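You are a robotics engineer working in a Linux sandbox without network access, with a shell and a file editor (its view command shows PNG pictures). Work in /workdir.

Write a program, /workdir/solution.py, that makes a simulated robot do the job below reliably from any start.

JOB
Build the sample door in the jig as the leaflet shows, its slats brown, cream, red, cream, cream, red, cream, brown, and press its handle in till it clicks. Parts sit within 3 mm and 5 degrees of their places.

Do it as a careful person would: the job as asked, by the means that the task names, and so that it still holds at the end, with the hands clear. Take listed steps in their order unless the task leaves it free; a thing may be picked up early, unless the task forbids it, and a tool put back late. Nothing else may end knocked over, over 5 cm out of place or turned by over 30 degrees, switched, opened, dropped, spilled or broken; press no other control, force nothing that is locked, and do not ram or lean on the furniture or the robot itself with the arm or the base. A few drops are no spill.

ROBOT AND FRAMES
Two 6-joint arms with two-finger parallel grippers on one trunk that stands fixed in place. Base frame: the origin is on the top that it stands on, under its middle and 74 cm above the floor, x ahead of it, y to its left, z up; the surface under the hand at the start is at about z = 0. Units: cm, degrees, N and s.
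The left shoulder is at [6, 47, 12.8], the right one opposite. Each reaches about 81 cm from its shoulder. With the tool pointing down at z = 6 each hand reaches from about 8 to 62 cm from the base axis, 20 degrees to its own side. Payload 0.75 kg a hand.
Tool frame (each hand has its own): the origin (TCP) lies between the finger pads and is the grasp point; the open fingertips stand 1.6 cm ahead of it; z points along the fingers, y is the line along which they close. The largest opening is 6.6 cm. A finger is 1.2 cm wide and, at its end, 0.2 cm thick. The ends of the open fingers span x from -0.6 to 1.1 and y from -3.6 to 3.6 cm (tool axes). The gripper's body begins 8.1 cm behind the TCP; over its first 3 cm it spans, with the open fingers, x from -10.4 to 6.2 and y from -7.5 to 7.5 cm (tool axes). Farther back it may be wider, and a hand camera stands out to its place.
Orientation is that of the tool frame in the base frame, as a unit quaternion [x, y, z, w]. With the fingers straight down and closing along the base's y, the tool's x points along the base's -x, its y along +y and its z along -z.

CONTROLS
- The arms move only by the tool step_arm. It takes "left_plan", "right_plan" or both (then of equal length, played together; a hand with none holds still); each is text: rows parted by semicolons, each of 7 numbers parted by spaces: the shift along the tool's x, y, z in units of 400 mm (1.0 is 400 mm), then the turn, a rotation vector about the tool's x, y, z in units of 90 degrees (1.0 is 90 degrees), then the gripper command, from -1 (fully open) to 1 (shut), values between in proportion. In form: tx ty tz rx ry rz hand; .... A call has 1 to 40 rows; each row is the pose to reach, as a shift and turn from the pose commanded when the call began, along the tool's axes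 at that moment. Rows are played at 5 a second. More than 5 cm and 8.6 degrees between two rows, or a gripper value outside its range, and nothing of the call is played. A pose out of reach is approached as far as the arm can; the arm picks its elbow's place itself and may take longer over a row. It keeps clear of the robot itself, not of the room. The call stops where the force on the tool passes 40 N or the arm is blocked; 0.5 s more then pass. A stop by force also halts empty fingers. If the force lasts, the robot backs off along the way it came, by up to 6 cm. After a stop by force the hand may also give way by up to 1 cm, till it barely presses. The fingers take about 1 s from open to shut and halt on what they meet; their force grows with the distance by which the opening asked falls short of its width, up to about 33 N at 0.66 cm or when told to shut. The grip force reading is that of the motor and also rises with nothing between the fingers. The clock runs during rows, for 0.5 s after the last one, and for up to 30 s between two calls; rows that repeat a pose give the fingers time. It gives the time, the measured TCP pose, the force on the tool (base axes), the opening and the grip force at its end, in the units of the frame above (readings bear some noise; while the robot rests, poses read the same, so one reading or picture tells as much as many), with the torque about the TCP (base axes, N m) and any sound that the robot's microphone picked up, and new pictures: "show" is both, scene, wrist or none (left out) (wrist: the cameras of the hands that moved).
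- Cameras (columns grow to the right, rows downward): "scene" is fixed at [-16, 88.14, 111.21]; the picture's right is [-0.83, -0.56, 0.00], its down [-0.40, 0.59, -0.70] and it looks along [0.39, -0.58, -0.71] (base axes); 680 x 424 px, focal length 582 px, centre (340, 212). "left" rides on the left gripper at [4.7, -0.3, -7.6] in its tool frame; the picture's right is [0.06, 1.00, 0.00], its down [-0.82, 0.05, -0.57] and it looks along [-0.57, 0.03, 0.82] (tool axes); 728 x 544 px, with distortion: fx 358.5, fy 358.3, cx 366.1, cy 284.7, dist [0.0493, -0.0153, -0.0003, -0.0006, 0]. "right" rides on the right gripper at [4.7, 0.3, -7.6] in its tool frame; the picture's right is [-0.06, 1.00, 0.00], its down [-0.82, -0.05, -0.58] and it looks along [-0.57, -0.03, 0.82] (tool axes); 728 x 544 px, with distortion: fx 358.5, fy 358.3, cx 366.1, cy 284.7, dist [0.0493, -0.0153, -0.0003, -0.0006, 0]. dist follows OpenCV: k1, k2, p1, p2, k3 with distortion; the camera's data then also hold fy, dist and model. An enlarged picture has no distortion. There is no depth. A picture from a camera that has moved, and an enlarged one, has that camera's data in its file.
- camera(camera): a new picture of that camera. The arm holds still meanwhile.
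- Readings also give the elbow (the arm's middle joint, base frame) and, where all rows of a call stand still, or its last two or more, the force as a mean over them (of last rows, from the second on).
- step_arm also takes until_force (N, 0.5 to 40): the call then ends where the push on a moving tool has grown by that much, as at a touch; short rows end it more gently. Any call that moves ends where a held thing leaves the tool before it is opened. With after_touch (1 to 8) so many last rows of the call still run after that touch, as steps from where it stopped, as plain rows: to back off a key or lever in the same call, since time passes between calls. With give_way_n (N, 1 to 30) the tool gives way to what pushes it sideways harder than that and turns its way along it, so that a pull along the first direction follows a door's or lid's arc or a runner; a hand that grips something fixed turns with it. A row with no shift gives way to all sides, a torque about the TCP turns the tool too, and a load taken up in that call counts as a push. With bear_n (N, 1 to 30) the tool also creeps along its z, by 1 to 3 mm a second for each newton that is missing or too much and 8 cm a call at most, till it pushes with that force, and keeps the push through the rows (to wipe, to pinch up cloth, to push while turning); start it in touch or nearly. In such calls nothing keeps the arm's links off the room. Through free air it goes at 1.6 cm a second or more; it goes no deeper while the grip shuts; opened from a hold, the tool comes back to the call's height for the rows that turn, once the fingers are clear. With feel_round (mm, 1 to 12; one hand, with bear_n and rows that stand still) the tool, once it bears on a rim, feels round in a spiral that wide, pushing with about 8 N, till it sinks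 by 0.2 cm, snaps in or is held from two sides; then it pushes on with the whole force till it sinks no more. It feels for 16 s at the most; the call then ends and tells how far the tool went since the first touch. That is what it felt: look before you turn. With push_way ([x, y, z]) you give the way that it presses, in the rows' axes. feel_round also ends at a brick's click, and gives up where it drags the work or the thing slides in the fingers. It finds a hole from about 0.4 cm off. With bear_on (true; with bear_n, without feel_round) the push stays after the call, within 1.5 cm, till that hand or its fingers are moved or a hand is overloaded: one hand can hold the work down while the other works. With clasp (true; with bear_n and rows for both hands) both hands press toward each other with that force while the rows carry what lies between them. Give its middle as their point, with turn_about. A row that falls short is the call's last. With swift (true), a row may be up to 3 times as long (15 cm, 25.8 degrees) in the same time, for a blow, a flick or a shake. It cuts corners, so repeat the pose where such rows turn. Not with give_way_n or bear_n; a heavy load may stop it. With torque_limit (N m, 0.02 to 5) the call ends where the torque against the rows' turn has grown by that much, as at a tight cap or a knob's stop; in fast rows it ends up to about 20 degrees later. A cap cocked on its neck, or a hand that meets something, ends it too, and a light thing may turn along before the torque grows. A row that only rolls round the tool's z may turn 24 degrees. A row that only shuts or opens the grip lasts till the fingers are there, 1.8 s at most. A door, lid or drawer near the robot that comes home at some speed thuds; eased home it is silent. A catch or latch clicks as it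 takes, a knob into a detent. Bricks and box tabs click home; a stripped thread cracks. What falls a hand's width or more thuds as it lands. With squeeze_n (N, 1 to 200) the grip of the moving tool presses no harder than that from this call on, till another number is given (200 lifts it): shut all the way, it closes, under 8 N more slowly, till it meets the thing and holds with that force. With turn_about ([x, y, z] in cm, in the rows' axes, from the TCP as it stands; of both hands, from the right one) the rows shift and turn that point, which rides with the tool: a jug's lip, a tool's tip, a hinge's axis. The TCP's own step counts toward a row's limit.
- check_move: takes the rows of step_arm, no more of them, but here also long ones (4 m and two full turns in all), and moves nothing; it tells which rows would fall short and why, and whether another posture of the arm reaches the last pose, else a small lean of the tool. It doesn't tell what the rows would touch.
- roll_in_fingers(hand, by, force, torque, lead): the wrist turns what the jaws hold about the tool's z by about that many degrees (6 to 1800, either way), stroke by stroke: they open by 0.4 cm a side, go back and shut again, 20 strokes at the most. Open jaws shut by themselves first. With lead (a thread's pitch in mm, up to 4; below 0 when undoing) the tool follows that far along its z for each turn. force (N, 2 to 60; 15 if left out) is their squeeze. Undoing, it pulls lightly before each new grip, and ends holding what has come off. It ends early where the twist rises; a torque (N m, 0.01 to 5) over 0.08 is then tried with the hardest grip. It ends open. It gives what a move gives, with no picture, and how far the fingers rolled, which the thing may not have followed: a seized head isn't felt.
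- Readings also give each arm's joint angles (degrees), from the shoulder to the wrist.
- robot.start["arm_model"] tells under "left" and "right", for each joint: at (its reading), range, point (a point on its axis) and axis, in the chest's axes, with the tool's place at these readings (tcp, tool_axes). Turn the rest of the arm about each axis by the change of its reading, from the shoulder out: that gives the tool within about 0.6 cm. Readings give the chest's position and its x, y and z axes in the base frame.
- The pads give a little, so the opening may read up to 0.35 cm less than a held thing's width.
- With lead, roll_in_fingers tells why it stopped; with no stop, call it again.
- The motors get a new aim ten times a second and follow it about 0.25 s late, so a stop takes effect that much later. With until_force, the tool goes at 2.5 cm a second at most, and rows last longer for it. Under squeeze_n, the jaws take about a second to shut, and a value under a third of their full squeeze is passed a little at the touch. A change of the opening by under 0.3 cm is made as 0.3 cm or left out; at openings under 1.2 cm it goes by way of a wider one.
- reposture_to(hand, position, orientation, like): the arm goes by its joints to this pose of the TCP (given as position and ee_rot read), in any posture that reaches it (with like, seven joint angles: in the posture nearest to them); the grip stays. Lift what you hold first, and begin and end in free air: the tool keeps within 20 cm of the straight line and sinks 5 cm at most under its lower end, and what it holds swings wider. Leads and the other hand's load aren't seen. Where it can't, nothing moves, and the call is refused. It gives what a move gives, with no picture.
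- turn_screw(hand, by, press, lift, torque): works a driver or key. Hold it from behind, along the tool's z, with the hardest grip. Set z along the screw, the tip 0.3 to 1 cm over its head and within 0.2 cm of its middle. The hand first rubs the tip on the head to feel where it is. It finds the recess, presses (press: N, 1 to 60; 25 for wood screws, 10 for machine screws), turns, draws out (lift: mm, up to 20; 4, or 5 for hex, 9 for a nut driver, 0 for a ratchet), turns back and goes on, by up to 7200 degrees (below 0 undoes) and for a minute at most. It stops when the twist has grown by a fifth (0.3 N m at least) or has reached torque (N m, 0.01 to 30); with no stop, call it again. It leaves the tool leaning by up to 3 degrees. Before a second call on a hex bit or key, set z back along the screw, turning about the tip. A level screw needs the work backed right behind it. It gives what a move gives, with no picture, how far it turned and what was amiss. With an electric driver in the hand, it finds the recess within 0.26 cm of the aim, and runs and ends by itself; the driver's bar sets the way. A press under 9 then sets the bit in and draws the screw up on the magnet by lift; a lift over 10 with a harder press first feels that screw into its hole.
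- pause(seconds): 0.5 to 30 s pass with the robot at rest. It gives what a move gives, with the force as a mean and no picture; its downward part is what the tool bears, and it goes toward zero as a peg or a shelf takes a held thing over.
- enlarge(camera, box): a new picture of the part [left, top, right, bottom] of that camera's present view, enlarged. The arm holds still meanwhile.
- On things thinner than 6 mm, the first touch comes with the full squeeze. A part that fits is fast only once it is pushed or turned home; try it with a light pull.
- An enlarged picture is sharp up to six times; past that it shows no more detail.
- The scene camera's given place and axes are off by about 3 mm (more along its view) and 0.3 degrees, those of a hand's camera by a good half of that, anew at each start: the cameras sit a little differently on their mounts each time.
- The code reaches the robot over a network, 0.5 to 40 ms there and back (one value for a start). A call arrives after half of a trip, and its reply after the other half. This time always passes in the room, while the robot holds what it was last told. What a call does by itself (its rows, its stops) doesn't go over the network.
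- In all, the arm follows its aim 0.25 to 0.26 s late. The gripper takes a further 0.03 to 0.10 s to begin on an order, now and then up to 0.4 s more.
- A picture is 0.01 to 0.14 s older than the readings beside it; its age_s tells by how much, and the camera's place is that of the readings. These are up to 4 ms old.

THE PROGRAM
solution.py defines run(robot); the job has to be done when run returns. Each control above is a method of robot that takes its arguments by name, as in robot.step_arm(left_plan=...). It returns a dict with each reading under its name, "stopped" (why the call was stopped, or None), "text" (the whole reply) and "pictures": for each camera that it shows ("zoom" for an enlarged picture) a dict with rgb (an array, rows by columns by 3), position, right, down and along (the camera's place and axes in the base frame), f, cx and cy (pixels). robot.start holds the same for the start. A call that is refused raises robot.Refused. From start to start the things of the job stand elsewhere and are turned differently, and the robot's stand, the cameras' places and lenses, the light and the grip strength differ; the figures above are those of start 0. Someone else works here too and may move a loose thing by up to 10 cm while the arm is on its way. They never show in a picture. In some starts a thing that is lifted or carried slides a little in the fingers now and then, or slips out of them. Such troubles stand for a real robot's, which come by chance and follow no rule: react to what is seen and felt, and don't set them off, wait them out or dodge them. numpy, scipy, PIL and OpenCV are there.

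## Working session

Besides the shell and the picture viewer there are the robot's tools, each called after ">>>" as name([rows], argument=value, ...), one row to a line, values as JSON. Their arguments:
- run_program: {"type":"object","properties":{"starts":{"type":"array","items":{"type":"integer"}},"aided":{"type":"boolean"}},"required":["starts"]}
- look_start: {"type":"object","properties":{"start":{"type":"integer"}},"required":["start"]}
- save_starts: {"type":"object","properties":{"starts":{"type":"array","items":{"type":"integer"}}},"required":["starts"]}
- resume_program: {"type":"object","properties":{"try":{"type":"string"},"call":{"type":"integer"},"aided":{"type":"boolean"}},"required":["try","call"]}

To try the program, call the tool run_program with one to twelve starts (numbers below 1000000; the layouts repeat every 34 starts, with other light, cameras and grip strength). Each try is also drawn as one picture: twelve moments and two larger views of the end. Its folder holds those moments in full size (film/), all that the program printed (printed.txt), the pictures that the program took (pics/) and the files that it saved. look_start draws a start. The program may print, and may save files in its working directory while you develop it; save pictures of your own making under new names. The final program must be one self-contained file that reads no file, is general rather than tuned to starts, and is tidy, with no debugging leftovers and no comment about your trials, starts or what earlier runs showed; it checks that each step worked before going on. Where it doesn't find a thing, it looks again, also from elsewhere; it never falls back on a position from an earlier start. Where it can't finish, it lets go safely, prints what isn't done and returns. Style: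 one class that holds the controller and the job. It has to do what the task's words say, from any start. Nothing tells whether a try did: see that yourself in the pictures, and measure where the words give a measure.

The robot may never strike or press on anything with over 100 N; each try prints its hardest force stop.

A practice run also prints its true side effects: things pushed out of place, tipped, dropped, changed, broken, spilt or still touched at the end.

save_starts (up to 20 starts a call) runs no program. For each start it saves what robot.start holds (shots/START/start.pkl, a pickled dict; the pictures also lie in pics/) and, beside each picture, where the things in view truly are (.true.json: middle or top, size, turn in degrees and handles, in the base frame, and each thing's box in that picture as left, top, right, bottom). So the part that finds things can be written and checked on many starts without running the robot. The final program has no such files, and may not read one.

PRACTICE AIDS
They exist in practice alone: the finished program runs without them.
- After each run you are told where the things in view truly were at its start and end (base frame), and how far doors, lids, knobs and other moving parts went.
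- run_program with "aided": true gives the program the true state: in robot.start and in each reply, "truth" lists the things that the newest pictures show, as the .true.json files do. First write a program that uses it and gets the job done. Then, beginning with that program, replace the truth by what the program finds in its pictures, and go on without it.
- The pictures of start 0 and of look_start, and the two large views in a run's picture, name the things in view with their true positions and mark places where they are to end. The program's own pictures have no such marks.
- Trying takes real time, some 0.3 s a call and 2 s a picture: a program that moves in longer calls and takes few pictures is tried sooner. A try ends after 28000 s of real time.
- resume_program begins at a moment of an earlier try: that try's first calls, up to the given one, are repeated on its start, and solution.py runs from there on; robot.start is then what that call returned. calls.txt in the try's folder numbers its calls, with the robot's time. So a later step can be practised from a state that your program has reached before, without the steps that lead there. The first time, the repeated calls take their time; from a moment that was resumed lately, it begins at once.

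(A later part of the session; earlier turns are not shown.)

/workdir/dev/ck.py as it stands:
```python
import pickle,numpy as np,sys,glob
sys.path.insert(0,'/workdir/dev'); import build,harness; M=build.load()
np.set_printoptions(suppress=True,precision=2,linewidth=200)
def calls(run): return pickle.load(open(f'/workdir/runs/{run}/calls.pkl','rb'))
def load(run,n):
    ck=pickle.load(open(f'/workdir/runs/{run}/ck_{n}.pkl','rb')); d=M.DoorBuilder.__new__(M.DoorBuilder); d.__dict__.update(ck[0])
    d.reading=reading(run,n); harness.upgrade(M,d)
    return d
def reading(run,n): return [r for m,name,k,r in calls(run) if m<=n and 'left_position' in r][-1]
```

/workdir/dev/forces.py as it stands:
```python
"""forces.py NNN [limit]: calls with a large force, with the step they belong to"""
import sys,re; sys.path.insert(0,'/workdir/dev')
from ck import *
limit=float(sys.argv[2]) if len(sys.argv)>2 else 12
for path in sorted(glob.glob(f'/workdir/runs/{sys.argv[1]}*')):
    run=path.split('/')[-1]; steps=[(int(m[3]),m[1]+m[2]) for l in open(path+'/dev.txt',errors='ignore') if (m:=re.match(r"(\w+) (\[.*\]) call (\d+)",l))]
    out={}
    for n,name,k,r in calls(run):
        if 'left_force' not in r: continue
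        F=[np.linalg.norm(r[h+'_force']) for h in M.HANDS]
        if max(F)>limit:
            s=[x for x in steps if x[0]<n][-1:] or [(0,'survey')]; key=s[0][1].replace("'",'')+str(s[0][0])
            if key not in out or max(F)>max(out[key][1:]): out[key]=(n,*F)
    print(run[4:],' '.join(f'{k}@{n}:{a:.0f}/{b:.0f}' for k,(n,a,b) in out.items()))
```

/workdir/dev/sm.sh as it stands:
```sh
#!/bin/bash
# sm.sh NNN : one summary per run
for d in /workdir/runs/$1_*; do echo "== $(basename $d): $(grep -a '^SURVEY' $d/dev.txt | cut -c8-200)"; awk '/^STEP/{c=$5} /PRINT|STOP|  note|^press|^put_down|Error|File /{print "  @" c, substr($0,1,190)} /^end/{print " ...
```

>>> run_program(starts=[41,42,43,44,45,46,47,48,49,50,51,52])

```text
start 41: the program ran to its end; ended at 619 s after 429 calls; force stops 0; side effects: none; picture: runs/023_start41/film.png
truly, at the start (base frame, cm): grooved oak stile middle [47.4, -35.7, 1.0], turned -86.0 degrees; grooved oak stile middle [44.0, -51.4, 1.0], turned -58.0 degrees; plain oak rail middle [11.9, -13.9, 1.5], turned 144.0 degrees; walnut slat middle [46.6, 22.4, 0.8], turned -90.0 degrees; maple slat middle [17.7, 5.9, 0.8], turned 129.0 degrees; cherry slat middle [52.2, 26.3, 0.8], turned 75.0 degrees; maple slat middle [35.7, 16.1, 0.8], turned -97.0 degrees; plain oak rail middle [8.4, -32.6, 1.5], turned 154.0 degrees; maple slat middle [53.9, -16.4, 0.8], turned 126.0 degrees; cherry slat middle [41.0, 22.2, 0.8], turned 89.0 degrees; maple slat middle [28.1, 5.2, 0.8], turned 88.0 degrees; walnut slat middle [24.9, 24.9, 0.8], turned 50.0 degrees; slotted oak rail middle [59.3, -26.3, 1.5], turned 1.0 degrees; brass carrying handle middle [21.5, -48.7, 0.7], turned -19.0 degrees; leaflet middle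 [67.4, 23.0, 13.3], turned -90.0 degrees
truly, at the end (base frame, cm): grooved oak stile middle [41.0, -19.1, 12.8], turned -90.0 degrees; grooved oak stile middle [41.0, -0.9, 12.8], turned 89.0 degrees; plain oak rail middle [41.0, -10.0, 4.5], turned 90.0 degrees; walnut slat middle [46.6, 22.4, 0.8], turned -90.0 degrees; maple slat middle [17.7, 5.9, 0.8], turned 129.0 degrees; cherry slat middle [52.2, 26.3, 0.8], turned 75.0 degrees; maple slat middle [41.0, -10.0, 11.6], turned 90.0 degrees; plain oak rail middle [8.4, -32.6, 1.5], turned 154.0 degrees; maple slat middle [41.0, -10.0, 8.4], turned 90.0 degrees; cherry slat middle [41.0, -10.0, 10.0], turned -90.0 degrees; maple slat middle [28.1, 5.2, 0.8], turned 88.0 degrees; walnut slat middle [41.0, -10.0, 6.8], turned 90.0 degrees; slotted oak rail middle [59.3, -26.3, 1.5], turned 1.0 degrees; brass carrying handle middle [21.5, -48.7, 0.7], turned -19.0 degrees
Part 5: the left hand doesn't get to the slat.
Part 8: the right hand was stopped at the rail.
Part 8: the right hand was stopped at the rail.
Part 8: the right hand was stopped at the rail.
Part 8: the right hand was stopped at the rail.
Part 8: the right hand was stopped at the rail.
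Part 8: the right hand was stopped at the rail.
Part 8: the right hand was stopped at the rail.
Part 8: the right hand was stopped at the rail.
Part 8: the right hand was stopped at the rail.
Part 8: the right hand was stopped at the rail.
Part 8: the right hand was stopped at the rail.
Part 8: the right hand was stopped at the rail.
Part 8: the right hand was stopped at the rail.
Part 8: the right hand was stopped at the rail.
Part 8: the right hand was stopped at the rail.
Not done: the rail can't be brought into its place. Not in place: oak rail, cream slat, red slat, cream slat, brown slat, oak slotted rail, brass handle.

start 42: the program ran to its end; ended at 1103 s after 766 calls; force stops 0; side effects: none; picture: runs/023_start42/film.png
truly, at the start (base frame, cm): grooved oak stile middle [46.5, -21.6, 1.0], turned -85.0 degrees; grooved oak stile middle [42.5, -37.7, 1.0], turned -116.0 degrees; plain oak rail middle [32.3, -7.6, 1.5], turned -109.0 degrees; walnut slat middle [46.4, 31.8, 0.8], turned -83.0 degrees; maple slat middle [21.8, 11.9, 0.8], turned -127.0 degrees; cherry slat middle [50.9, 33.4, 0.8], turned -90.0 degrees; maple slat middle [9.4, 26.5, 0.8], turned -87.0 degrees; plain oak rail middle [12.4, -26.2, 1.5], turned -125.0 degrees; maple slat middle [55.1, 31.0, 0.8], turned -90.0 degrees; cherry slat middle [25.4, 29.6, 0.8], turned -62.0 degrees; maple slat middle [40.8, 20.9, 0.8], turned -1.0 degrees; walnut slat middle [35.0, 40.0, 0.8], turned 95.0 degrees; slotted oak rail middle [63.9, -0.8, 1.5], turned 178.0 degrees; brass carrying handle middle [11.6, -9.5, 0.7], turned -131.0 degrees; leaflet middle [66.9, 31.7, 13.3], turned -90.0 degrees
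truly, at the end (base frame, cm): grooved oak stile middle [41.0, -9.1, 12.8], turned -90.0 degrees; grooved oak stile middle [41.0, 9.1, 12.8], turned 90.0 degrees; plain oak rail middle [41.0, 0.0, 4.5], turned -90.0 degrees; walnut slat middle [41.0, 0.0, 6.8], turned 90.0 degrees; maple slat middle [41.0, 0.0, 11.6], turned -90.0 degrees; cherry slat middle [41.0, 0.0, 17.7], turned 90.0 degrees; maple slat middle [41.0, 0.0, 16.2], turned -90.0 degrees; plain oak rail middle [41.0, 0.0, 13.9], turned -90.0 degrees; maple slat middle [41.0, 0.0, 19.3], turned 90.0 degrees; cherry slat middle [41.0, 0.0, 10.0], turned 90.0 degrees; maple slat middle [41.0, 0.0, 8.4], turned 90.0 degrees; walnut slat middle [41.0, -0.1, 20.9], turned -90.0 degrees; slotted oak rail middle [41.0, 0.1, 23.2], turned 90.0 degrees; brass carrying handle middle [41.0, 0.1, 25.9], turned 90.0 degrees
Part 2: the right arm was stopped on its way.
Part 4: the slat has slipped out of the left hand.
The door is built and its handle has clicked in.
The tops of the stiles are within 1.3 mm of their places.

start 43: the program ran to its end; ended at 1116 s after 751 calls; force stops 0; side effects: none; picture: runs/023_start43/film.png
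truly, at the start (base frame, cm): grooved oak stile middle [44.3, -35.5, 1.0], turned -83.0 degrees; grooved oak stile middle [41.6, -43.1, 1.0], turned -86.0 degrees; plain oak rail middle [26.9, -6.3, 1.5], turned 106.0 degrees; walnut slat middle [31.0, 23.3, 0.8], turned 85.0 degrees; maple slat middle [15.8, 29.3, 0.8], turned 131.0 degrees; cherry slat middle [45.0, 14.9, 0.8], turned -1.0 degrees; maple slat middle [11.1, 15.9, 0.8], turned -167.0 degrees; plain oak rail middle [13.1, 1.2, 1.5], turned -93.0 degrees; maple slat middle [54.8, 28.2, 0.8], turned -89.0 degrees; cherry slat middle [24.9, 8.3, 0.8], turned -177.0 degrees; maple slat middle [52.4, -5.4, 0.8], turned -75.0 degrees; walnut slat middle [41.9, 28.9, 0.8], turned 141.0 degrees; slotted oak rail middle [49.7, -26.2, 1.5], turned -173.0 degrees; brass carrying handle middle [9.5, -23.5, 0.7], turned 153.0 degrees; leaflet middle [67.4, 28.0, 13.3], turned -90.0 degrees
truly, at the end (base frame, cm): grooved oak stile middle [41.0, 4.1, 12.8], turned 90.0 degrees; grooved oak stile middle [41.0, -14.0, 12.8], turned -90.0 degrees; plain oak rail middle [41.0, -5.0, 4.5], turned 90.0 degrees; walnut slat middle [41.0, -5.0, 20.9], turned 90.0 degrees; maple slat middle [41.0, -5.0, 11.6], turned 90.0 degrees; cherry slat middle [41.0, -5.0, 17.7], turned 90.0 degrees; maple slat middle [41.0, -5.0, 16.2], turned -90.0 degrees; plain oak rail middle [41.0, -5.0, 13.9], turned -90.0 degrees; maple slat middle [41.0, -5.0, 19.3], turned -90.0 degrees; cherry slat middle [41.0, -5.0, 10.0], turned -90.0 degrees; maple slat middle [41.0, -5.0, 8.4], turned 90.0 degrees; walnut slat middle [41.0, -5.0, 6.8], turned -90.0 degrees; slotted oak rail middle [41.0, -4.9, 23.2], turned -90.0 degrees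; brass carrying handle middle [41.0, -4.9, 25.9], turned 90.0 degrees
Part 6: the left hand doesn't get to the slat.
Part 11: the slat isn't where it was.
The door is built and its handle has clicked in.
The tops of the stiles are within 0.5 mm of their places.

start 44: the program ran to its end; ended at 1026 s after 661 calls; force stops 0; side effects: none; picture: runs/023_start44/film.png
truly, at the start (base frame, cm): grooved oak stile middle [52.8, -38.5, 1.0], turned -80.0 degrees; grooved oak stile middle [49.9, -48.6, 1.0], turned -92.0 degrees; plain oak rail middle [21.4, -13.1, 1.5], turned 20.0 degrees; walnut slat middle [41.4, 30.3, 0.8], turned 84.0 degrees; maple slat middle [19.3, 33.7, 0.8], turned 2.0 degrees; cherry slat middle [45.9, 21.8, 0.8], turned -89.0 degrees; maple slat middle [32.1, 24.8, 0.8], turned -93.0 degrees; plain oak rail middle [20.7, -37.2, 1.5], turned 162.0 degrees; maple slat middle [48.8, 3.1, 0.8], turned 88.0 degrees; cherry slat middle [23.6, 13.7, 0.8], turned -109.0 degrees; maple slat middle [36.2, 32.5, 0.8], turned -93.0 degrees; walnut slat middle [14.2, 19.8, 0.8], turned -120.0 degrees; slotted oak rail middle [57.6, -13.6, 1.5], turned -60.0 degrees; brass carrying handle middle [12.1, -4.6, 0.7], turned -13.0 degrees; leaflet middle [62.2, 27.9, 13.3], turned -91.0 degrees
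truly, at the end (base frame, cm): grooved oak stile middle [36.0, -19.1, 12.8], turned -90.0 degrees; grooved oak stile middle [36.0, -0.9, 12.8], turned 90.0 degrees; plain oak rail middle [36.0, -10.0, 13.9], turned 90.0 degrees; walnut slat middle [36.0, -10.0, 6.8], turned -90.0 degrees; maple slat middle [36.0, -10.0, 19.3], turned -90.0 degrees; cherry slat middle [36.0, -10.0, 17.7], turned -90.0 degrees; maple slat middle [36.0, -10.0, 8.4], turned -90.0 degrees; plain oak rail middle [36.0, -10.0, 4.5], turned 90.0 degrees; maple slat middle [36.0, -10.0, 16.2], turned -90.0 degrees; cherry slat middle [36.0, -10.0, 10.0], turned -90.0 degrees; maple slat middle [36.0, -10.0, 11.6], turned -90.0 degrees; walnut slat middle [36.0, -10.0, 20.9], turned 90.0 degrees; slotted oak rail middle [36.0, -10.0, 23.2], turned -90.0 degrees; brass carrying handle middle [36.0, -10.0, 25.9], turned 89.0 degrees; leaflet middle [62.2, 27.9, 13.3], turned -91.0 degrees
The door is built and its handle has clicked in.
The tops of the stiles are within 1.4 mm of their places.

start 45: the program ran to its end; ended at 1090 s after 752 calls; force stops 0; side effects: none; picture: runs/023_start45/film.png
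truly, at the start (base frame, cm): grooved oak stile middle [48.5, -29.6, 1.0], turned -93.0 degrees; grooved oak stile middle [46.3, -37.9, 1.0], turned -85.0 degrees; plain oak rail middle [14.0, -27.4, 1.5], turned 165.0 degrees; walnut slat middle [47.0, 46.3, 0.8], turned 87.0 degrees; maple slat middle [42.3, 30.1, 0.8], turned -84.0 degrees; cherry slat middle [47.7, 12.1, 0.8], turned -78.0 degrees; maple slat middle [37.9, 31.0, 0.8], turned -90.0 degrees; plain oak rail middle [17.2, -0.6, 1.5], turned 94.0 degrees; maple slat middle [53.3, 23.5, 0.8], turned -96.0 degrees; cherry slat middle [7.7, 17.9, 0.8], turned 86.0 degrees; maple slat middle [22.0, 34.3, 0.8], turned 150.0 degrees; walnut slat middle [27.2, 14.7, 0.8], turned 34.0 degrees; slotted oak rail middle [61.2, -17.1, 1.5], turned -7.0 degrees; brass carrying handle middle [20.0, -37.9, 0.7], turned 157.0 degrees; leaflet middle [67.3, 24.8, 13.3], turned -89.0 degrees
truly, at the end (base frame, cm): grooved oak stile middle [41.0, 9.1, 12.8], turned 90.0 degrees; grooved oak stile middle [41.0, -9.1, 12.8], turned -90.0 degrees; plain oak rail middle [41.0, 0.0, 4.5], turned 90.0 degrees; walnut slat middle [41.0, 0.0, 20.9], turned 90.0 degrees; maple slat middle [41.0, 0.0, 11.6], turned 90.0 degrees; cherry slat middle [41.0, -0.1, 17.7], turned 90.0 degrees; maple slat middle [41.0, -0.1, 16.2], turned -90.0 degrees; plain oak rail middle [41.0, 0.0, 13.9], turned 90.0 degrees; maple slat middle [41.0, 0.0, 8.4], turned -90.0 degrees; cherry slat middle [41.0, 0.0, 10.0], turned -90.0 degrees; maple slat middle [41.0, 0.0, 19.3], turned 90.0 degrees; walnut slat middle [41.0, 0.0, 6.8], turned -90.0 degrees; slotted oak rail middle [41.0, 0.0, 23.2], turned 90.0 degrees; brass carrying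 handle middle [41.0, 0.0, 25.9], turned 89.0 degrees
Part 14: the right hand was stopped at the handle.
The door is built and its handle has clicked in.
The tops of the stiles are within 1.3 mm of their places.

start 46: the program ran to its end; ended at 568 s after 390 calls; force stops 0; side effects: none; picture: runs/023_start46/film.png
truly, at the start (base frame, cm): grooved oak stile middle [45.3, -39.7, 1.0], turned -83.0 degrees; grooved oak stile middle [35.5, -47.1, 1.0], turned -91.0 degrees; plain oak rail middle [13.1, -8.3, 1.5], turned 26.0 degrees; walnut slat middle [35.1, 18.0, 0.8], turned -101.0 degrees; maple slat middle [8.7, 6.0, 0.8], turned -100.0 degrees; cherry slat middle [47.3, -13.4, 0.8], turned -71.0 degrees; maple slat middle [14.4, 34.4, 0.8], turned -162.0 degrees; plain oak rail middle [30.0, -52.7, 1.5], turned 0.0 degrees; maple slat middle [44.4, 23.4, 0.8], turned -84.0 degrees; cherry slat middle [17.9, 18.6, 0.8], turned 67.0 degrees; maple slat middle [39.9, 27.7, 0.8], turned 92.0 degrees; walnut slat middle [27.2, 21.9, 0.8], turned 107.0 degrees; slotted oak rail middle [6.0, -28.4, 1.5], turned -85.0 degrees; brass carrying handle middle [41.5, -30.4, 0.7], turned 32.0 degrees; leaflet middle [57.4, 21.1, 13.3], turned -90.0 degrees
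truly, at the end (base frame, cm): grooved oak stile middle [31.0, -0.9, 12.8], turned 90.0 degrees; grooved oak stile middle [31.0, -19.1, 12.8], turned -90.0 degrees; plain oak rail middle [13.1, -8.3, 1.5], turned 26.0 degrees; walnut slat middle [35.1, 18.0, 0.8], turned -101.0 degrees; maple slat middle [31.0, -10.0, 8.4], turned -90.0 degrees; cherry slat middle [31.0, -10.0, 10.0], turned -90.0 degrees; maple slat middle [14.4, 34.4, 0.8], turned -162.0 degrees; plain oak rail middle [31.0, -10.0, 4.5], turned -90.0 degrees; maple slat middle [44.4, 23.4, 0.8], turned -84.0 degrees; cherry slat middle [17.9, 18.6, 0.8], turned 67.0 degrees; maple slat middle [39.9, 27.7, 0.8], turned 92.0 degrees; walnut slat middle [31.0, -10.0, 6.8], turned 90.0 degrees; slotted oak rail middle [6.0, -28.4, 1.5], turned -85.0 degrees; brass carrying handle middle [41.5, -30.4, 0.7], turned 32.0 degrees; leaflet middle [57.4, 21.1, 13.3], turned -90.0 degrees
Part 7: the left hand was stopped at the slat.
Part 7: the left hand was stopped at the slat.
Part 7: the left hand was stopped at the slat.
Part 7: the left hand was stopped at the slat.
Part 7: the left hand was stopped at the slat.
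Part 7: the left hand was stopped at the slat.
Part 7: the left hand was stopped at the slat.
Part 7: the left hand was stopped at the slat.
Part 7: the left hand was stopped at the slat.
Part 7: the left hand was stopped at the slat.
Part 7: the left hand was stopped at the slat.
Part 7: the left hand was stopped at the slat.
Part 7: the left hand was stopped at the slat.
Part 7: the left hand was stopped at the slat.
Part 7: the left hand was stopped at the slat.
Not done: the slat can't be brought into its place. Not in place: cream slat, oak rail, cream slat, red slat, cream slat, brown slat, oak slotted rail, brass handle.

start 47: the program ran to its end; ended at 1177 s after 792 calls; force stops 3, the hardest at 46 N; side effects: none; picture: runs/023_start47/film.png
truly, at the start (base frame, cm): grooved oak stile middle [25.6, -27.3, 1.0], turned -89.0 degrees; grooved oak stile middle [25.4, -41.5, 1.0], turned -114.0 degrees; plain oak rail middle [15.5, 7.4, 1.5], turned -165.0 degrees; walnut slat middle [28.0, 28.7, 0.8], turned -91.0 degrees; maple slat middle [15.6, 20.1, 0.8], turned -74.0 degrees; cherry slat middle [39.4, 28.0, 0.8], turned -96.0 degrees; maple slat middle [44.8, 19.3, 0.8], turned 86.0 degrees; plain oak rail middle [-6.2, -20.0, 1.5], turned -68.0 degrees; maple slat middle [43.2, -0.4, 0.8], turned 146.0 degrees; cherry slat middle [4.9, 23.8, 0.8], turned -128.0 degrees; maple slat middle [23.2, 24.2, 0.8], turned 80.0 degrees; walnut slat middle [33.4, 25.3, 0.8], turned -80.0 degrees; slotted oak rail middle [30.5, -20.2, 1.5], turned 4.0 degrees; brass carrying handle middle [9.3, -9.9, 0.7], turned -114.0 degrees; leaflet middle [57.4, 33.0, 13.3], turned -90.0 degrees
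truly, at the end (base frame, cm): grooved oak stile middle [31.0, 9.1, 12.8], turned 90.0 degrees; grooved oak stile middle [31.0, -9.2, 12.8], turned -90.0 degrees; plain oak rail middle [31.0, -0.1, 13.9], turned -90.0 degrees; walnut slat middle [31.0, 0.0, 6.8], turned 90.0 degrees; maple slat middle [31.0, -0.1, 16.2], turned 90.0 degrees; cherry slat middle [31.0, -0.1, 17.7], turned -90.0 degrees; maple slat middle [31.0, 0.0, 8.4], turned -90.0 degrees; plain oak rail middle [31.0, 0.0, 4.5], turned -90.0 degrees; maple slat middle [31.0, -0.1, 11.6], turned -90.0 degrees; cherry slat middle [31.0, 0.0, 10.0], turned 90.0 degrees; maple slat middle [31.0, -0.1, 19.3], turned 90.0 degrees; walnut slat middle [31.0, -0.2, 20.9], turned -90.0 degrees; slotted oak rail middle [31.0, -0.1, 23.2], turned -90.0 degrees; brass carrying handle middle [31.0, -0.1, 25.9], turned -90.0 degrees; leaflet middle [57.4, 33.0, 13.3], turned -90.0 degrees
Part 1: the right hand doesn't get to the stile.
Part 2: the right hand doesn't get to the stile.
Part 9: the left arm was stopped on its way.
Part 12: the slat isn't where it was.
The door is built and its handle has clicked in.
Squaring the door: the left arm was stopped on its way.
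The tops of the stiles are within 1.5 mm of their places.

start 48: the program ran to its end; ended at 1116 s after 786 calls; force stops 0; side effects: none; picture: runs/023_start48/film.png
truly, at the start (base frame, cm): grooved oak stile middle [42.8, -30.7, 1.0], turned -93.0 degrees; grooved oak stile middle [42.1, -39.5, 1.0], turned -105.0 degrees; plain oak rail middle [17.4, -5.4, 1.5], turned 86.0 degrees; walnut slat middle [55.3, -7.5, 0.8], turned -11.0 degrees; maple slat middle [16.2, 14.8, 0.8], turned -72.0 degrees; cherry slat middle [51.5, 30.5, 0.8], turned -89.0 degrees; maple slat middle [38.5, 30.1, 0.8], turned -73.0 degrees; plain oak rail middle [7.8, -29.1, 1.5], turned 51.0 degrees; maple slat middle [55.3, 32.1, 0.8], turned -86.0 degrees; cherry slat middle [24.3, 34.5, 0.8], turned 86.0 degrees; maple slat middle [26.6, 2.0, 0.8], turned 56.0 degrees; walnut slat middle [53.4, 11.3, 0.8], turned -106.0 degrees; slotted oak rail middle [61.9, -18.2, 1.5], turned -22.0 degrees; brass carrying handle middle [41.1, -22.6, 0.7], turned 20.0 degrees; leaflet middle [67.8, 32.5, 13.3], turned -90.0 degrees
truly, at the end (base frame, cm): grooved oak stile middle [41.0, -9.1, 12.8], turned -90.0 degrees; grooved oak stile middle [41.0, 9.1, 12.8], turned 90.0 degrees; plain oak rail middle [41.0, 0.0, 13.9], turned 90.0 degrees; walnut slat middle [26.6, -39.7, 0.8], turned 115.0 degrees; maple slat middle [41.0, 0.0, 8.4], turned 90.0 degrees; cherry slat middle [41.0, 0.0, 10.0], turned -90.0 degrees; maple slat middle [41.0, 0.0, 11.6], turned 90.0 degrees; plain oak rail middle [41.0, 0.0, 4.5], turned -90.0 degrees; maple slat middle [57.1, 32.3, 0.7], turned -87.0 degrees; cherry slat middle [41.0, 0.0, 17.8], turned -90.0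 degrees; maple slat middle [41.0, 0.0, 16.2], turned 90.0 degrees; walnut slat middle [41.0, 0.0, 6.8], turned -90.0 degrees; slotted oak rail middle [61.9, -18.2, 1.5], turned -22.0 degrees; brass carrying handle middle [41.1, -22.6, 0.7], turned 20.0 degrees
Part 1: the slat isn't where it was.
Part 5: the slat has slipped out of the left hand.
Part 8: the rail has slipped out of the right hand.
Part 10: the right arm was stopped on its way.
Part 11: no cream slat is to be seen.
Not done: the slat can't be brought into its place. Not in place: cream slat, brown slat, oak slotted rail, brass handle.

start 49: the program ran to its end; ended at 1011 s after 654 calls; force stops 0; side effects: none; picture: runs/023_start49/film.png
truly, at the start (base frame, cm): grooved oak stile middle [42.4, -33.8, 1.0], turned -85.0 degrees; grooved oak stile middle [34.7, -45.9, 1.0], turned -65.0 degrees; plain oak rail middle [21.2, -4.0, 1.5], turned 89.0 degrees; walnut slat middle [40.3, 35.9, 0.8], turned 90.0 degrees; maple slat middle [10.2, 11.9, 0.8], turned -102.0 degrees; cherry slat middle [28.5, 11.1, 0.8], turned 16.0 degrees; maple slat middle [44.0, 16.0, 0.8], turned 115.0 degrees; plain oak rail middle [13.4, -26.9, 1.5], turned 78.0 degrees; maple slat middle [50.1, 26.0, 0.8], turned -90.0 degrees; cherry slat middle [19.5, 29.1, 0.8], turned -79.0 degrees; maple slat middle [30.2, 24.7, 0.8], turned -105.0 degrees; walnut slat middle [35.9, 24.9, 0.8], turned -92.0 degrees; slotted oak rail middle [33.3, -25.9, 1.5], turned 5.0 degrees; brass carrying handle middle [51.4, -19.6, 0.7], turned 138.0 degrees; leaflet middle [62.4, 28.0, 13.3], turned -90.0 degrees
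truly, at the end (base frame, cm): grooved oak stile middle [36.0, -14.0, 12.8], turned -90.0 degrees; grooved oak stile middle [36.0, 4.2, 12.8], turned 90.0 degrees; plain oak rail middle [36.0, -4.9, 4.5], turned 90.0 degrees; walnut slat middle [36.0, -4.9, 20.9], turned 90.0 degrees; maple slat middle [36.0, -4.9, 19.3], turned -90.0 degrees; cherry slat middle [36.0, -4.9, 10.0], turned -90.0 degrees; maple slat middle [36.0, -4.9, 8.4], turned 90.0 degrees; plain oak rail middle [36.0, -4.9, 13.9], turned -90.0 degrees; maple slat middle [36.0, -4.9, 16.2], turned 90.0 degrees; cherry slat middle [36.0, -4.9, 17.7], turned -90.0 degrees; maple slat middle [36.0, -4.9, 11.6], turned 90.0 degrees; walnut slat middle [36.0, -4.9, 6.8], turned -90.0 degrees; slotted oak rail middle [36.0, -4.9, 23.2], turned -90.0 degrees; brass carrying handle middle [36.0, -4.9, 25.9], turned 90.0 degrees; leaflet middle [62.4, 28.0, 13.3], turned -90.0 degrees
The door is built and its handle has clicked in.
The tops of the stiles are within 1.2 mm of their places.

start 50: the program ran to its end; ended at 1032 s after 735 calls; force stops 0; side effects: none; picture: runs/023_start50/film.png
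truly, at the start (base frame, cm): grooved oak stile middle [51.5, -31.6, 1.0], turned -96.0 degrees; grooved oak stile middle [50.0, -40.2, 1.0], turned -95.0 degrees; plain oak rail middle [19.9, -24.3, 1.5], turned 113.0 degrees; walnut slat middle [47.3, 18.8, 0.8], turned 4.0 degrees; maple slat middle [25.2, 41.9, 0.8], turned 172.0 degrees; cherry slat middle [48.5, 30.5, 0.8], turned -78.0 degrees; maple slat middle [37.9, 31.0, 0.8], turned -90.0 degrees; plain oak rail middle [26.5, -42.0, 1.5], turned 111.0 degrees; maple slat middle [55.0, 30.6, 0.8], turned -89.0 degrees; cherry slat middle [30.7, 17.1, 0.8], turned -80.0 degrees; maple slat middle [6.2, 18.0, 0.8], turned -38.0 degrees; walnut slat middle [41.5, 34.4, 0.8], turned -86.0 degrees; slotted oak rail middle [57.1, -16.0, 1.5], turned -134.0 degrees; brass carrying handle middle [35.7, -18.3, 0.7], turned 25.0 degrees; leaflet middle [67.4, 33.0, 13.3], turned -90.0 degrees
truly, at the end (base frame, cm): grooved oak stile middle [41.0, 9.1, 12.8], turned 90.0 degrees; grooved oak stile middle [41.0, -9.1, 12.8], turned -90.0 degrees; plain oak rail middle [41.0, 0.0, 13.9], turned 90.0 degrees; walnut slat middle [41.0, 0.0, 6.8], turned 90.0 degrees; maple slat middle [41.0, 0.0, 16.2], turned -90.0 degrees; cherry slat middle [41.0, 0.0, 17.7], turned -90.0 degrees; maple slat middle [41.0, 0.0, 8.4], turned 90.0 degrees; plain oak rail middle [41.0, 0.0, 4.5], turned 90.0 degrees; maple slat middle [41.0, 0.0, 19.3], turned -90.0 degrees; cherry slat middle [41.0, 0.0, 10.0], turned -90.0 degrees; maple slat middle [41.0, 0.0, 11.6], turned 90.0 degrees; walnut slat middle [41.0, 0.0, 20.9], turned 90.0 degrees; slotted oak rail middle [41.0, 0.0, 23.2], turned 90.0 degrees; brass carrying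 handle middle [41.0, 0.0, 25.9], turned 90.0 degrees; leaflet middle [67.4, 33.0, 13.3], turned -90.0 degrees
Part 13: the left hand doesn't get to the slotted rail.
The door is built and its handle has clicked in.
The tops of the stiles are within 0.6 mm of their places.

start 51: the program ran to its end; ended at 1221 s after 800 calls; force stops 0; side effects: none; picture: runs/023_start51/film.png
truly, at the start (base frame, cm): grooved oak stile middle [49.2, -32.9, 1.0], turned -68.0 degrees; grooved oak stile middle [42.3, -46.5, 1.0], turned -109.0 degrees; plain oak rail middle [6.9, -14.7, 1.5], turned 154.0 degrees; walnut slat middle [24.0, 34.2, 0.8], turned -82.0 degrees; maple slat middle [22.1, 14.5, 0.8], turned 89.0 degrees; cherry slat middle [35.1, 16.1, 0.8], turned -6.0 degrees; maple slat middle [35.3, 24.1, 0.8], turned -157.0 degrees; plain oak rail middle [19.7, -40.2, 1.5], turned 91.0 degrees; maple slat middle [48.2, 20.2, 0.8], turned 89.0 degrees; cherry slat middle [16.5, 30.3, 0.8], turned 74.0 degrees; maple slat middle [4.8, 17.1, 0.8], turned 125.0 degrees; walnut slat middle [50.3, -3.3, 0.8], turned 87.0 degrees; slotted oak rail middle [57.1, -10.3, 1.5], turned -109.0 degrees; brass carrying handle middle [29.3, -19.3, 0.8], turned -89.0 degrees; leaflet middle [62.7, 27.3, 13.3], turned -90.0 degrees
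truly, at the end (base frame, cm): grooved oak stile middle [36.0, -14.1, 12.8], turned -90.0 degrees; grooved oak stile middle [36.0, 4.1, 12.8], turned 90.0 degrees; plain oak rail middle [36.0, -5.0, 13.9], turned 90.0 degrees; walnut slat middle [36.0, -5.0, 6.8], turned 90.0 degrees; maple slat middle [36.0, -5.0, 19.3], turned 90.0 degrees; cherry slat middle [36.0, -5.0, 10.0], turned 90.0 degrees; maple slat middle [36.0, -5.0, 8.4], turned 90.0 degrees; plain oak rail middle [36.0, -5.0, 4.5], turned -90.0 degrees; maple slat middle [36.0, -5.0, 16.2], turned 90.0 degrees; cherry slat middle [36.0, -5.0, 17.7], turned -90.0 degrees; maple slat middle [36.0, -5.0, 11.6], turned -90.0 degrees; walnut slat middle [36.0, -5.0, 20.9], turned 90.0 degrees; slotted oak rail middle [36.0, -4.9, 23.2], turned -90.0 degrees; brass carrying handle middle [36.0, -4.9, 25.9], turned 90.0 degrees; leaflet middle [62.7, 27.3, 13.3], turned -90.0 degrees
Part 1: the stile isn't where it was.
Part 1: the stile isn't made out over the door.
Part 1: the stile isn't made out over the door.
Part 5: the left hand has missed the slat.
Part 5: the slat doesn't go in.
The door is built and its handle has clicked in.
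The tops of the stiles are within 0.4 mm of their places.

start 52: the program ran to its end; ended at 1155 s after 805 calls; force stops 0; side effects: none; picture: runs/023_start52/film.png
truly, at the start (base frame, cm): grooved oak stile middle [42.3, -40.1, 1.0], turned -78.0 degrees; grooved oak stile middle [50.6, -51.1, 1.0], turned -72.0 degrees; plain oak rail middle [14.2, -18.2, 1.5], turned -180.0 degrees; walnut slat middle [45.0, 23.7, 0.8], turned -81.0 degrees; maple slat middle [27.6, 7.0, 0.8], turned -87.0 degrees; cherry slat middle [49.7, 17.8, 0.8], turned -92.0 degrees; maple slat middle [33.0, 18.6, 0.8], turned 80.0 degrees; plain oak rail middle [11.5, -31.1, 1.5], turned -53.0 degrees; maple slat middle [54.5, 29.6, 0.8], turned -95.0 degrees; cherry slat middle [22.1, 33.2, 0.8], turned -137.0 degrees; maple slat middle [15.7, 9.3, 0.8], turned 120.0 degrees; walnut slat middle [58.3, -1.5, 0.8], turned 174.0 degrees; slotted oak rail middle [57.9, -14.5, 1.5], turned 104.0 degrees; brass carrying handle middle [28.5, -12.5, 0.7], turned -54.0 degrees; leaflet middle [67.3, 23.4, 13.3], turned -90.0 degrees
truly, at the end (base frame, cm): grooved oak stile middle [41.0, -0.9, 12.8], turned 90.0 degrees; grooved oak stile middle [41.0, -19.1, 12.8], turned -90.0 degrees; plain oak rail middle [41.0, -10.0, 13.9], turned 90.0 degrees; walnut slat middle [41.0, -10.0, 6.8], turned -90.0 degrees; maple slat middle [41.0, -10.0, 11.6], turned -90.0 degrees; cherry slat middle [41.0, -10.0, 10.0], turned -90.0 degrees; maple slat middle [41.0, -10.0, 16.2], turned 90.0 degrees; plain oak rail middle [41.0, -10.0, 4.5], turned 90.0 degrees; maple slat middle [41.0, -10.0, 19.3], turned 90.0 degrees; cherry slat middle [41.0, -10.0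, 17.7], turned -90.0 degrees; maple slat middle [41.0, -10.0, 8.4], turned 90.0 degrees; walnut slat middle [41.0, -10.0, 20.9], turned -90.0 degrees; slotted oak rail middle [41.0, -10.0, 23.2], turned 90.0 degrees; brass carrying handle middle [41.0, -10.0, 25.9], turned 90.0 degrees
Part 1: something lies where the slat was to be laid down.
Part 7: the slat isn't where it was.
The door is built and its handle has clicked in.
The tops of the stiles are within 1.7 mm of their places.
```

```bash
cd /workdir; dev/sm.sh 023 | grep -v "heard: snap\|The door is built\|The tops\|press \['handle" | cut -c1-215 | awk '{k=substr($0,index($0,$2),40); if(/STOP|was stopped at/ && seen[run k]++>0) next; if(/^==/) run=$2; print}'; python dev/forces.py 023 14 | sed 's/press\[handle\][^ ]*//' | cut -c1-300
```

```text
== 023_start41: 85.7 [40.28 -9.92] offset [-0.73  0.08] worst 0.5 minrank 0.99 EXTRA slat red [48.05 62.23] r0.82 ['leaflet', 'stand']
  @213 Part 5: the left hand doesn't get to the slat.
  @353   STOP right call 356 [ 98. -28. 150.  -1.  58. -55.] [  4. -31.   6.] None ["right hand out of reach, approached as far as the arm can: row 4 (row 4: the arm would meet the robot's body; sh
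  @353 Part 8: the right hand was stopped at the rail.
  @356   STOP right call 360 [ 98. -28. 150.  -1.  57. -55.] [  4. -31.   6.] None ["right hand out of reach, approached as far as the arm can: row 5 (row 5: the arm would meet the robot's body; sh
  @362   STOP right call 365 [ 97. -28. 150.  -1.  57. -56.] [  4. -31.   6.] None ["right hand out of reach, approached as far as the arm can: row 6 (row 6: the arm would meet the robot's body; sh
  @367   STOP right call 370 [ 98. -27. 150.  -1.  57. -55.] [  4. -31.   6.] None ["right hand out of reach, approached as far as the arm can: row 5 (row 5: the arm would meet the robot's body; sh
  @372   STOP right call 375 [ 97. -28. 150.  -0.  57. -56.] [  4. -31.   6.] None ["right hand out of reach, approached as far as the arm can: row 6 (row 6: the arm would meet the robot's body; sh
  @377   STOP right call 380 [ 98. -28. 150.  -0.  57. -55.] [  4. -31.   6.] None ["right hand out of reach, approached as far as the arm can: row 6 (row 6: the arm would meet the robot's body; sh
  @382   STOP right call 385 [ 97. -27. 150.  -0.  57. -56.] [  4. -31.   6.] None ["right hand out of reach, approached as far as the arm can: row 5 (row 5: the arm would meet the robot's body; sh
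  @387   STOP right call 390 [ 97. -28. 150.  -0.  58. -56.] [  4. -31.   6.] None ["right hand out of reach, approached as far as the arm can: row 5 (row 5: the arm would meet the robot's body; sh
  @392   STOP right call 395 [ 97. -28. 150.  -0.  58. -56.] [  4. -31.   6.] None ["right hand out of reach, approached as far as the arm can: row 4 (row 4: the arm would meet the robot's body; sh
  @397   STOP right call 400 [ 97. -28. 150.  -0.  57. -56.] [  4. -31.   6.] None ["right hand out of reach, approached as far as the arm can: row 5 (row 5: the arm would meet the robot's body; sh
  @402   STOP right call 405 [ 97. -28. 150.  -0.  57. -56.] [  4. -31.   6.] None ["right hand out of reach, approached as far as the arm can: row 6 (row 6: the arm would meet the robot's body; sh
  @407   STOP right call 410 [ 97. -28. 150.  -0.  57. -56.] [  4. -31.   6.] None ["right hand out of reach, approached as far as the arm can: row 6 (row 6: the arm would meet the robot's body; sh
  @412   STOP right call 415 [ 97. -28. 150.  -0.  58. -57.] [  4. -31.   6.] None ["right hand out of reach, approached as far as the arm can: row 4 (row 4: the arm would meet the robot's body; sh
  @415   STOP right call 419 [ 97. -28. 150.   0.  57. -56.] [  4. -31.   6.] None ["right hand out of reach, approached as far as the arm can: row 5 (row 5: the arm would meet the robot's body; sh
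  @421   STOP right call 424 [ 97. -28. 150.   0.  58. -57.] [  4. -31.   6.] None ["right hand out of reach, approached as far as the arm can: row 5 (row 5: the arm would meet the robot's body; sh
  @421 Not done: the rail can't be brought into its place. Not in place: oak rail, cream slat, red slat, cream slat, brown slat, oak slotted rail, brass handle.
  end 618.8 880
== 023_start42: 74.6 [40.92  0.23] offset [-0.2   0.22] worst 0.4 minrank 0.89  ['leaflet', 'stand']
  @56 put_down ['right'] call 57
  @105   STOP right call 107 [32. 25. 83.  1. 73. 25.] [ 45. -22.   8.] stopped in row 1 (right hand): the held thing left the tool ['stopped in row 1 (r
  @105 Part 2: the right arm was stopped on its way.
  @197   STOP left call 207 [-22.  -2. 121.  -0.  59.  62.] [35. 35.  8.] stopped in row 7 (left hand): the held thing left the tool ['stopped in row 7 (
  @197 Part 4: the slat has slipped out of the left hand.
  end 1102.9 1710
== 023_start43: 80.6 [41.18 -4.84] offset [0.17 0.15] worst 0.3 minrank 0.92  ['leaflet', 'stand']
  @244 Part 6: the left hand doesn't get to the slat.
  @491 Part 11: the slat isn't where it was.
  end 1116.2 1765
== 023_start44: 73.8 [ 35.77 -10.18] offset [-0.21 -0.12] worst 0.4 minrank 1.00 MISSED slat red [23.6 13.7]; EXTRA slat red [36.25 55.85] r0.75; EXTRA slat red [20.04  7.97] r1.33 ['leaflet', 'stand']
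  @54 put_down ['right'] call 55
  end 1026.3 1585
== 023_start45: 78.1 [41.14 -0.3 ] offset [ 0.19 -0.29] worst 0.6 minrank 1.03 FLIP stile; FLIP stile ['leaflet', 'stand']
  @57 put_down ['left'] call 58
  @650   STOP right call 654 [  38.  -23.  149.    1.   56. -120.] [ 20. -37.   5.] None ["right hand out of reach, approached as far as the arm can: row 6 (row 6: the arm would meet the robot's bo
  @650 Part 14: the right hand was stopped at the handle.
  end 1090.1 1699
== 023_start46: 83.2 [ 30.74 -10.04] offset [-0.42  0.01] worst 0.6 minrank 0.94 EXTRA slat red [25.36 55.18] r0.80 ['leaflet', 'stand']
  @326   STOP left call 330 [-83. -34. 151.   1.  60.  79.] [ 8. 32.  7.] None ["left hand out of reach, approached as far as the arm can: row 4 (row 4: the arm would meet the robot's body; short b
  @326 Part 7: the left hand was stopped at the slat.
  @330   STOP left call 334 [-82. -34. 151.   1.  60.  80.] [ 8. 32.  7.] None ["left hand out of reach, approached as far as the arm can: row 4 (row 4: the arm would meet the robot's body; short b
  @334   STOP left call 338 [-82. -34. 151.   1.  60.  80.] [ 8. 32.  7.] None ["left hand out of reach, approached as far as the arm can: row 3 (row 3: the arm would meet the robot's body; short b
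  @338   STOP left call 342 [-83. -34. 151.   1.  60.  79.] [ 8. 32.  7.] None ["left hand out of reach, approached as far as the arm can: row 3 (row 3: the arm would meet the robot's body; short b
  @342   STOP left call 346 [-82. -33. 151.   1.  60.  80.] [ 8. 32.  7.] None ["left hand out of reach, approached as far as the arm can: row 3 (row 3: the arm would meet the robot's body; short b
  @346   STOP left call 350 [-83. -34. 151.   2.  60.  79.] [ 8. 32.  7.] None ["left hand out of reach, approached as far as the arm can: row 4 (row 4: the arm would meet the robot's body; short b
  @350   STOP left call 354 [-82. -33. 151.   1.  60.  80.] [ 8. 32.  7.] None ["left hand out of reach, approached as far as the arm can: row 4 (row 4: the arm would meet the robot's body; short b
  @354   STOP left call 358 [-83. -33. 151.   1.  60.  79.] [ 8. 32.  7.] None ["left hand out of reach, approached as far as the arm can: row 4 (row 4: the arm would meet the robot's body; short b
  @358   STOP left call 362 [-82. -33. 151.   1.  60.  80.] [ 8. 32.  7.] None ["left hand out of reach, approached as far as the arm can: row 4 (row 4: the arm would meet the robot's body; short b
  @362   STOP left call 366 [-82. -32. 151.   1.  60.  80.] [ 8. 32.  7.] None ["left hand out of reach, approached as far as the arm can: row 3 (row 3: the arm would meet the robot's body; short b
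  @366   STOP left call 370 [-82. -32. 151.   1.  60.  80.] [ 8. 32.  7.] None ["left hand out of reach, approached as far as the arm can: row 4 (row 4: the arm would meet the robot's body; short b
  @370   STOP left call 374 [-82. -32. 151.   1.  59.  80.] [ 8. 32.  7.] None ["left hand out of reach, approached as far as the arm can: row 4 (row 4: the arm would meet the robot's body; short b
  @374   STOP left call 378 [-82. -32. 151.   1.  60.  80.] [ 8. 32.  7.] None ["left hand out of reach, approached as far as the arm can: row 3 (row 3: the arm would meet the robot's body; short b
  @378   STOP left call 382 [-82. -32. 151.   1.  60.  80.] [ 8. 32.  7.] None ["left hand out of reach, approached as far as the arm can: row 3 (row 3: the arm would meet the robot's body; short b
  @382   STOP left call 386 [-82. -32. 151.   1.  60.  80.] [ 8. 32.  7.] None ["left hand out of reach, approached as far as the arm can: row 3 (row 3: the arm would meet the robot's body; short b
  @382 Not done: the slat can't be brought into its place. Not in place: cream slat, oak rail, cream slat, red slat, cream slat, brown slat, oak slotted rail, brass handle.
  end 568.5 817
== 023_start47: 100.4 [31.31 -0.06] offset [0.35 0.  ] worst 0.4 minrank 1.12 FLIP stile ['leaflet', 'stand']
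  @63 put_down ['left'] call 64
  @71   STOP right call 78 [  9. -10. 146.   3.  42.  33.] [ 28. -43.   2.] stopped in row 1 (right hand): the force on the tool passed its limit at 46 N (the readings are from after the stop); th
  @71 Part 1: the right hand doesn't get to the stile.
  @133   STOP right call 142 [  2.   9. 133.  16.  72.  18.] [ 25. -41.   1.] stopped in row 1 (right hand): the force on the tool passed its limit at 44 N (the readings are from after the stop); t
  @133 Part 2: the right hand doesn't get to the stile.
  @147   STOP right call 158 [  2.   9. 133.  17.  72.  18.] [ 25. -41.   2.] stopped in row 1 (right hand): the force on the tool passed its limit at 44 N (the readings are from after the stop); t
  @485   STOP left call 487 [-63. -13. 123.  18.  46.  32.] [26. 17. 16.] stopped in row 6 (left hand): the held thing left the tool ['stopped in row 6 (
  @485 Part 9: the left arm was stopped on its way.
  @618 Part 12: the slat isn't where it was.
  @738   STOP left call 765 [-68. -10. 145.  33.  85.  12.] [21. 40.  9.] None ["left hand out of reach, approached as far as the arm can: row 19 (row 19: the arm would meet the robot's body; short
  @738 Squaring the door: the left arm was stopped on its way.
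  end 1177.3 1796
== 023_start48: 70.5 [41.23  0.17] offset [0.11 0.07] worst 3.5 minrank 0.99  ['leaflet', 'stand']
  @41 Part 1: the slat isn't where it was.
  @61 put_down ['right'] call 62
  @229   STOP left call 242 [ -12.   35.   70.   -1.   77. -106.] [55. 36.  6.] stopped in row 6 (left hand): the held thing left the tool ['stopped in r
  @229 Part 5: the slat has slipped out of the left hand.
  @422   STOP right call 434 [ 73.  12. 104.  -0.  65. -12.] [ 17. -10.   8.] stopped in row 6 (right hand): the held thing left the tool ['stopped in ro
  @422 Part 8: the rail has slipped out of the right hand.
  @554   STOP right call 557 [ 74.  19.  81. -46.  70.  62.] [33. -3. 20.] stopped in row 10 (right hand): the held thing left the tool ['stopped in row 
  @554 Part 10: the right arm was stopped on its way.
  @639   STOP right call 656 [ 71. -29. 138.   7. 117.   6.] [  5. -42.  19.] None ["right hand out of reach, approached as far as the arm can: row 16 (row 16: the arm would meet the robot's body; 
  @639 Part 11: no cream slat is to be seen.
  @671   STOP right call 683 [ 69. -32. 138.  10. 113.  28.] [  5. -41.  18.] None ["right hand out of reach, approached as far as the arm can: row 20 (row 20: the arm would meet the robot's body; 
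  @782 Not done: the slat can't be brought into its place. Not in place: cream slat, brown slat, oak slotted rail, brass handle.
  end 1116.2 1569
== 023_start49: 95.1 [36.14 -4.84] offset [0.04 0.13] worst 0.4 minrank 0.87 FLIP stile ['leaflet', 'stand']
  end 1011.1 1611
== 023_start50: 83.7 [41.17  0.63] offset [-0.1   0.66] worst 0.8 minrank 0.98  ['leaflet', 'stand']
  @599 Part 13: the left hand doesn't get to the slotted rail.
  end 1032.1 1665
== 023_start51: 90.9 [35.55 -4.95] offset [-0.42 -0.04] worst 0.4 minrank 0.79 EXTRA slat red [36.02 59.23] r0.92 ['leaflet', 'stand']
  @55 Part 1: the stile isn't where it was.
  @68 Part 1: the stile isn't made out over the door.
  @77 Part 1: the stile isn't made out over the door.
  @243 Part 5: the left hand has missed the slat.
  @262 Part 5: the slat doesn't go in.
  end 1221.0 1868
== 023_start52: 125.7 [ 41.14 -10.  ] offset [0.04 0.07] worst 0.6 minrank 1.10 MISSED rail oak [ 14.2 -18.2] ['leaflet', 'stand']
  @   STOP right call 53 [ 31. -44. 141.   5. 105.  96.] [ 11. -42.  16.] None ["right hand out of reach, approached as far as the arm can: row 15 (row 15: the arm would meet the robot's body; s
  @90 put_down ['right'] call 91
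  @90 Part 1: something lies where the slat was to be laid down.
  @97 put_down ['right'] call 98
  @385 Part 7: the slat isn't where it was.
  end 1154.8 1785
start41 
start42 pick[slat]533@540:15/2
start43 
start44 
start45 pick[handle]654@662:1/33 
start46 
start47 pick[stile]71@77:1/25 pick[stile]133@141:1/33 pick[stile]147@157:1/34 
start48 pick[stile]101@112:2/18
start49 
start50 
start51 watch[stile]86@97:2/14
start52 put_down[right]91@94:0/27 pick[slat]524@532:19/1 
```

```bash
cd /workdir; ls; wc -l src/*.py; ls runs | tail -30
```

```text
dev
dump.py
pics
runs
shots
solution.py
src
start0
   361 src/a_geometry.py
   338 src/b_vision.py
   386 src/c_control.py
   141 src/d_survey.py
   161 src/e_grasp.py
   212 src/f_take.py
   365 src/g_seat.py
  1964 total
014_start3
015_start0
015_start23
015_start30
015_start5
016_start23
016_start3
017_start23
018_start3
019_start3
020_start34
020_start35
020_start36
020_start37
020_start38
020_start39
021_start34
022_start34
023_start41
023_start42
023_start43
023_start44
023_start45
023_start46
023_start47
023_start48
023_start49
023_start50
023_start51
023_start52
```

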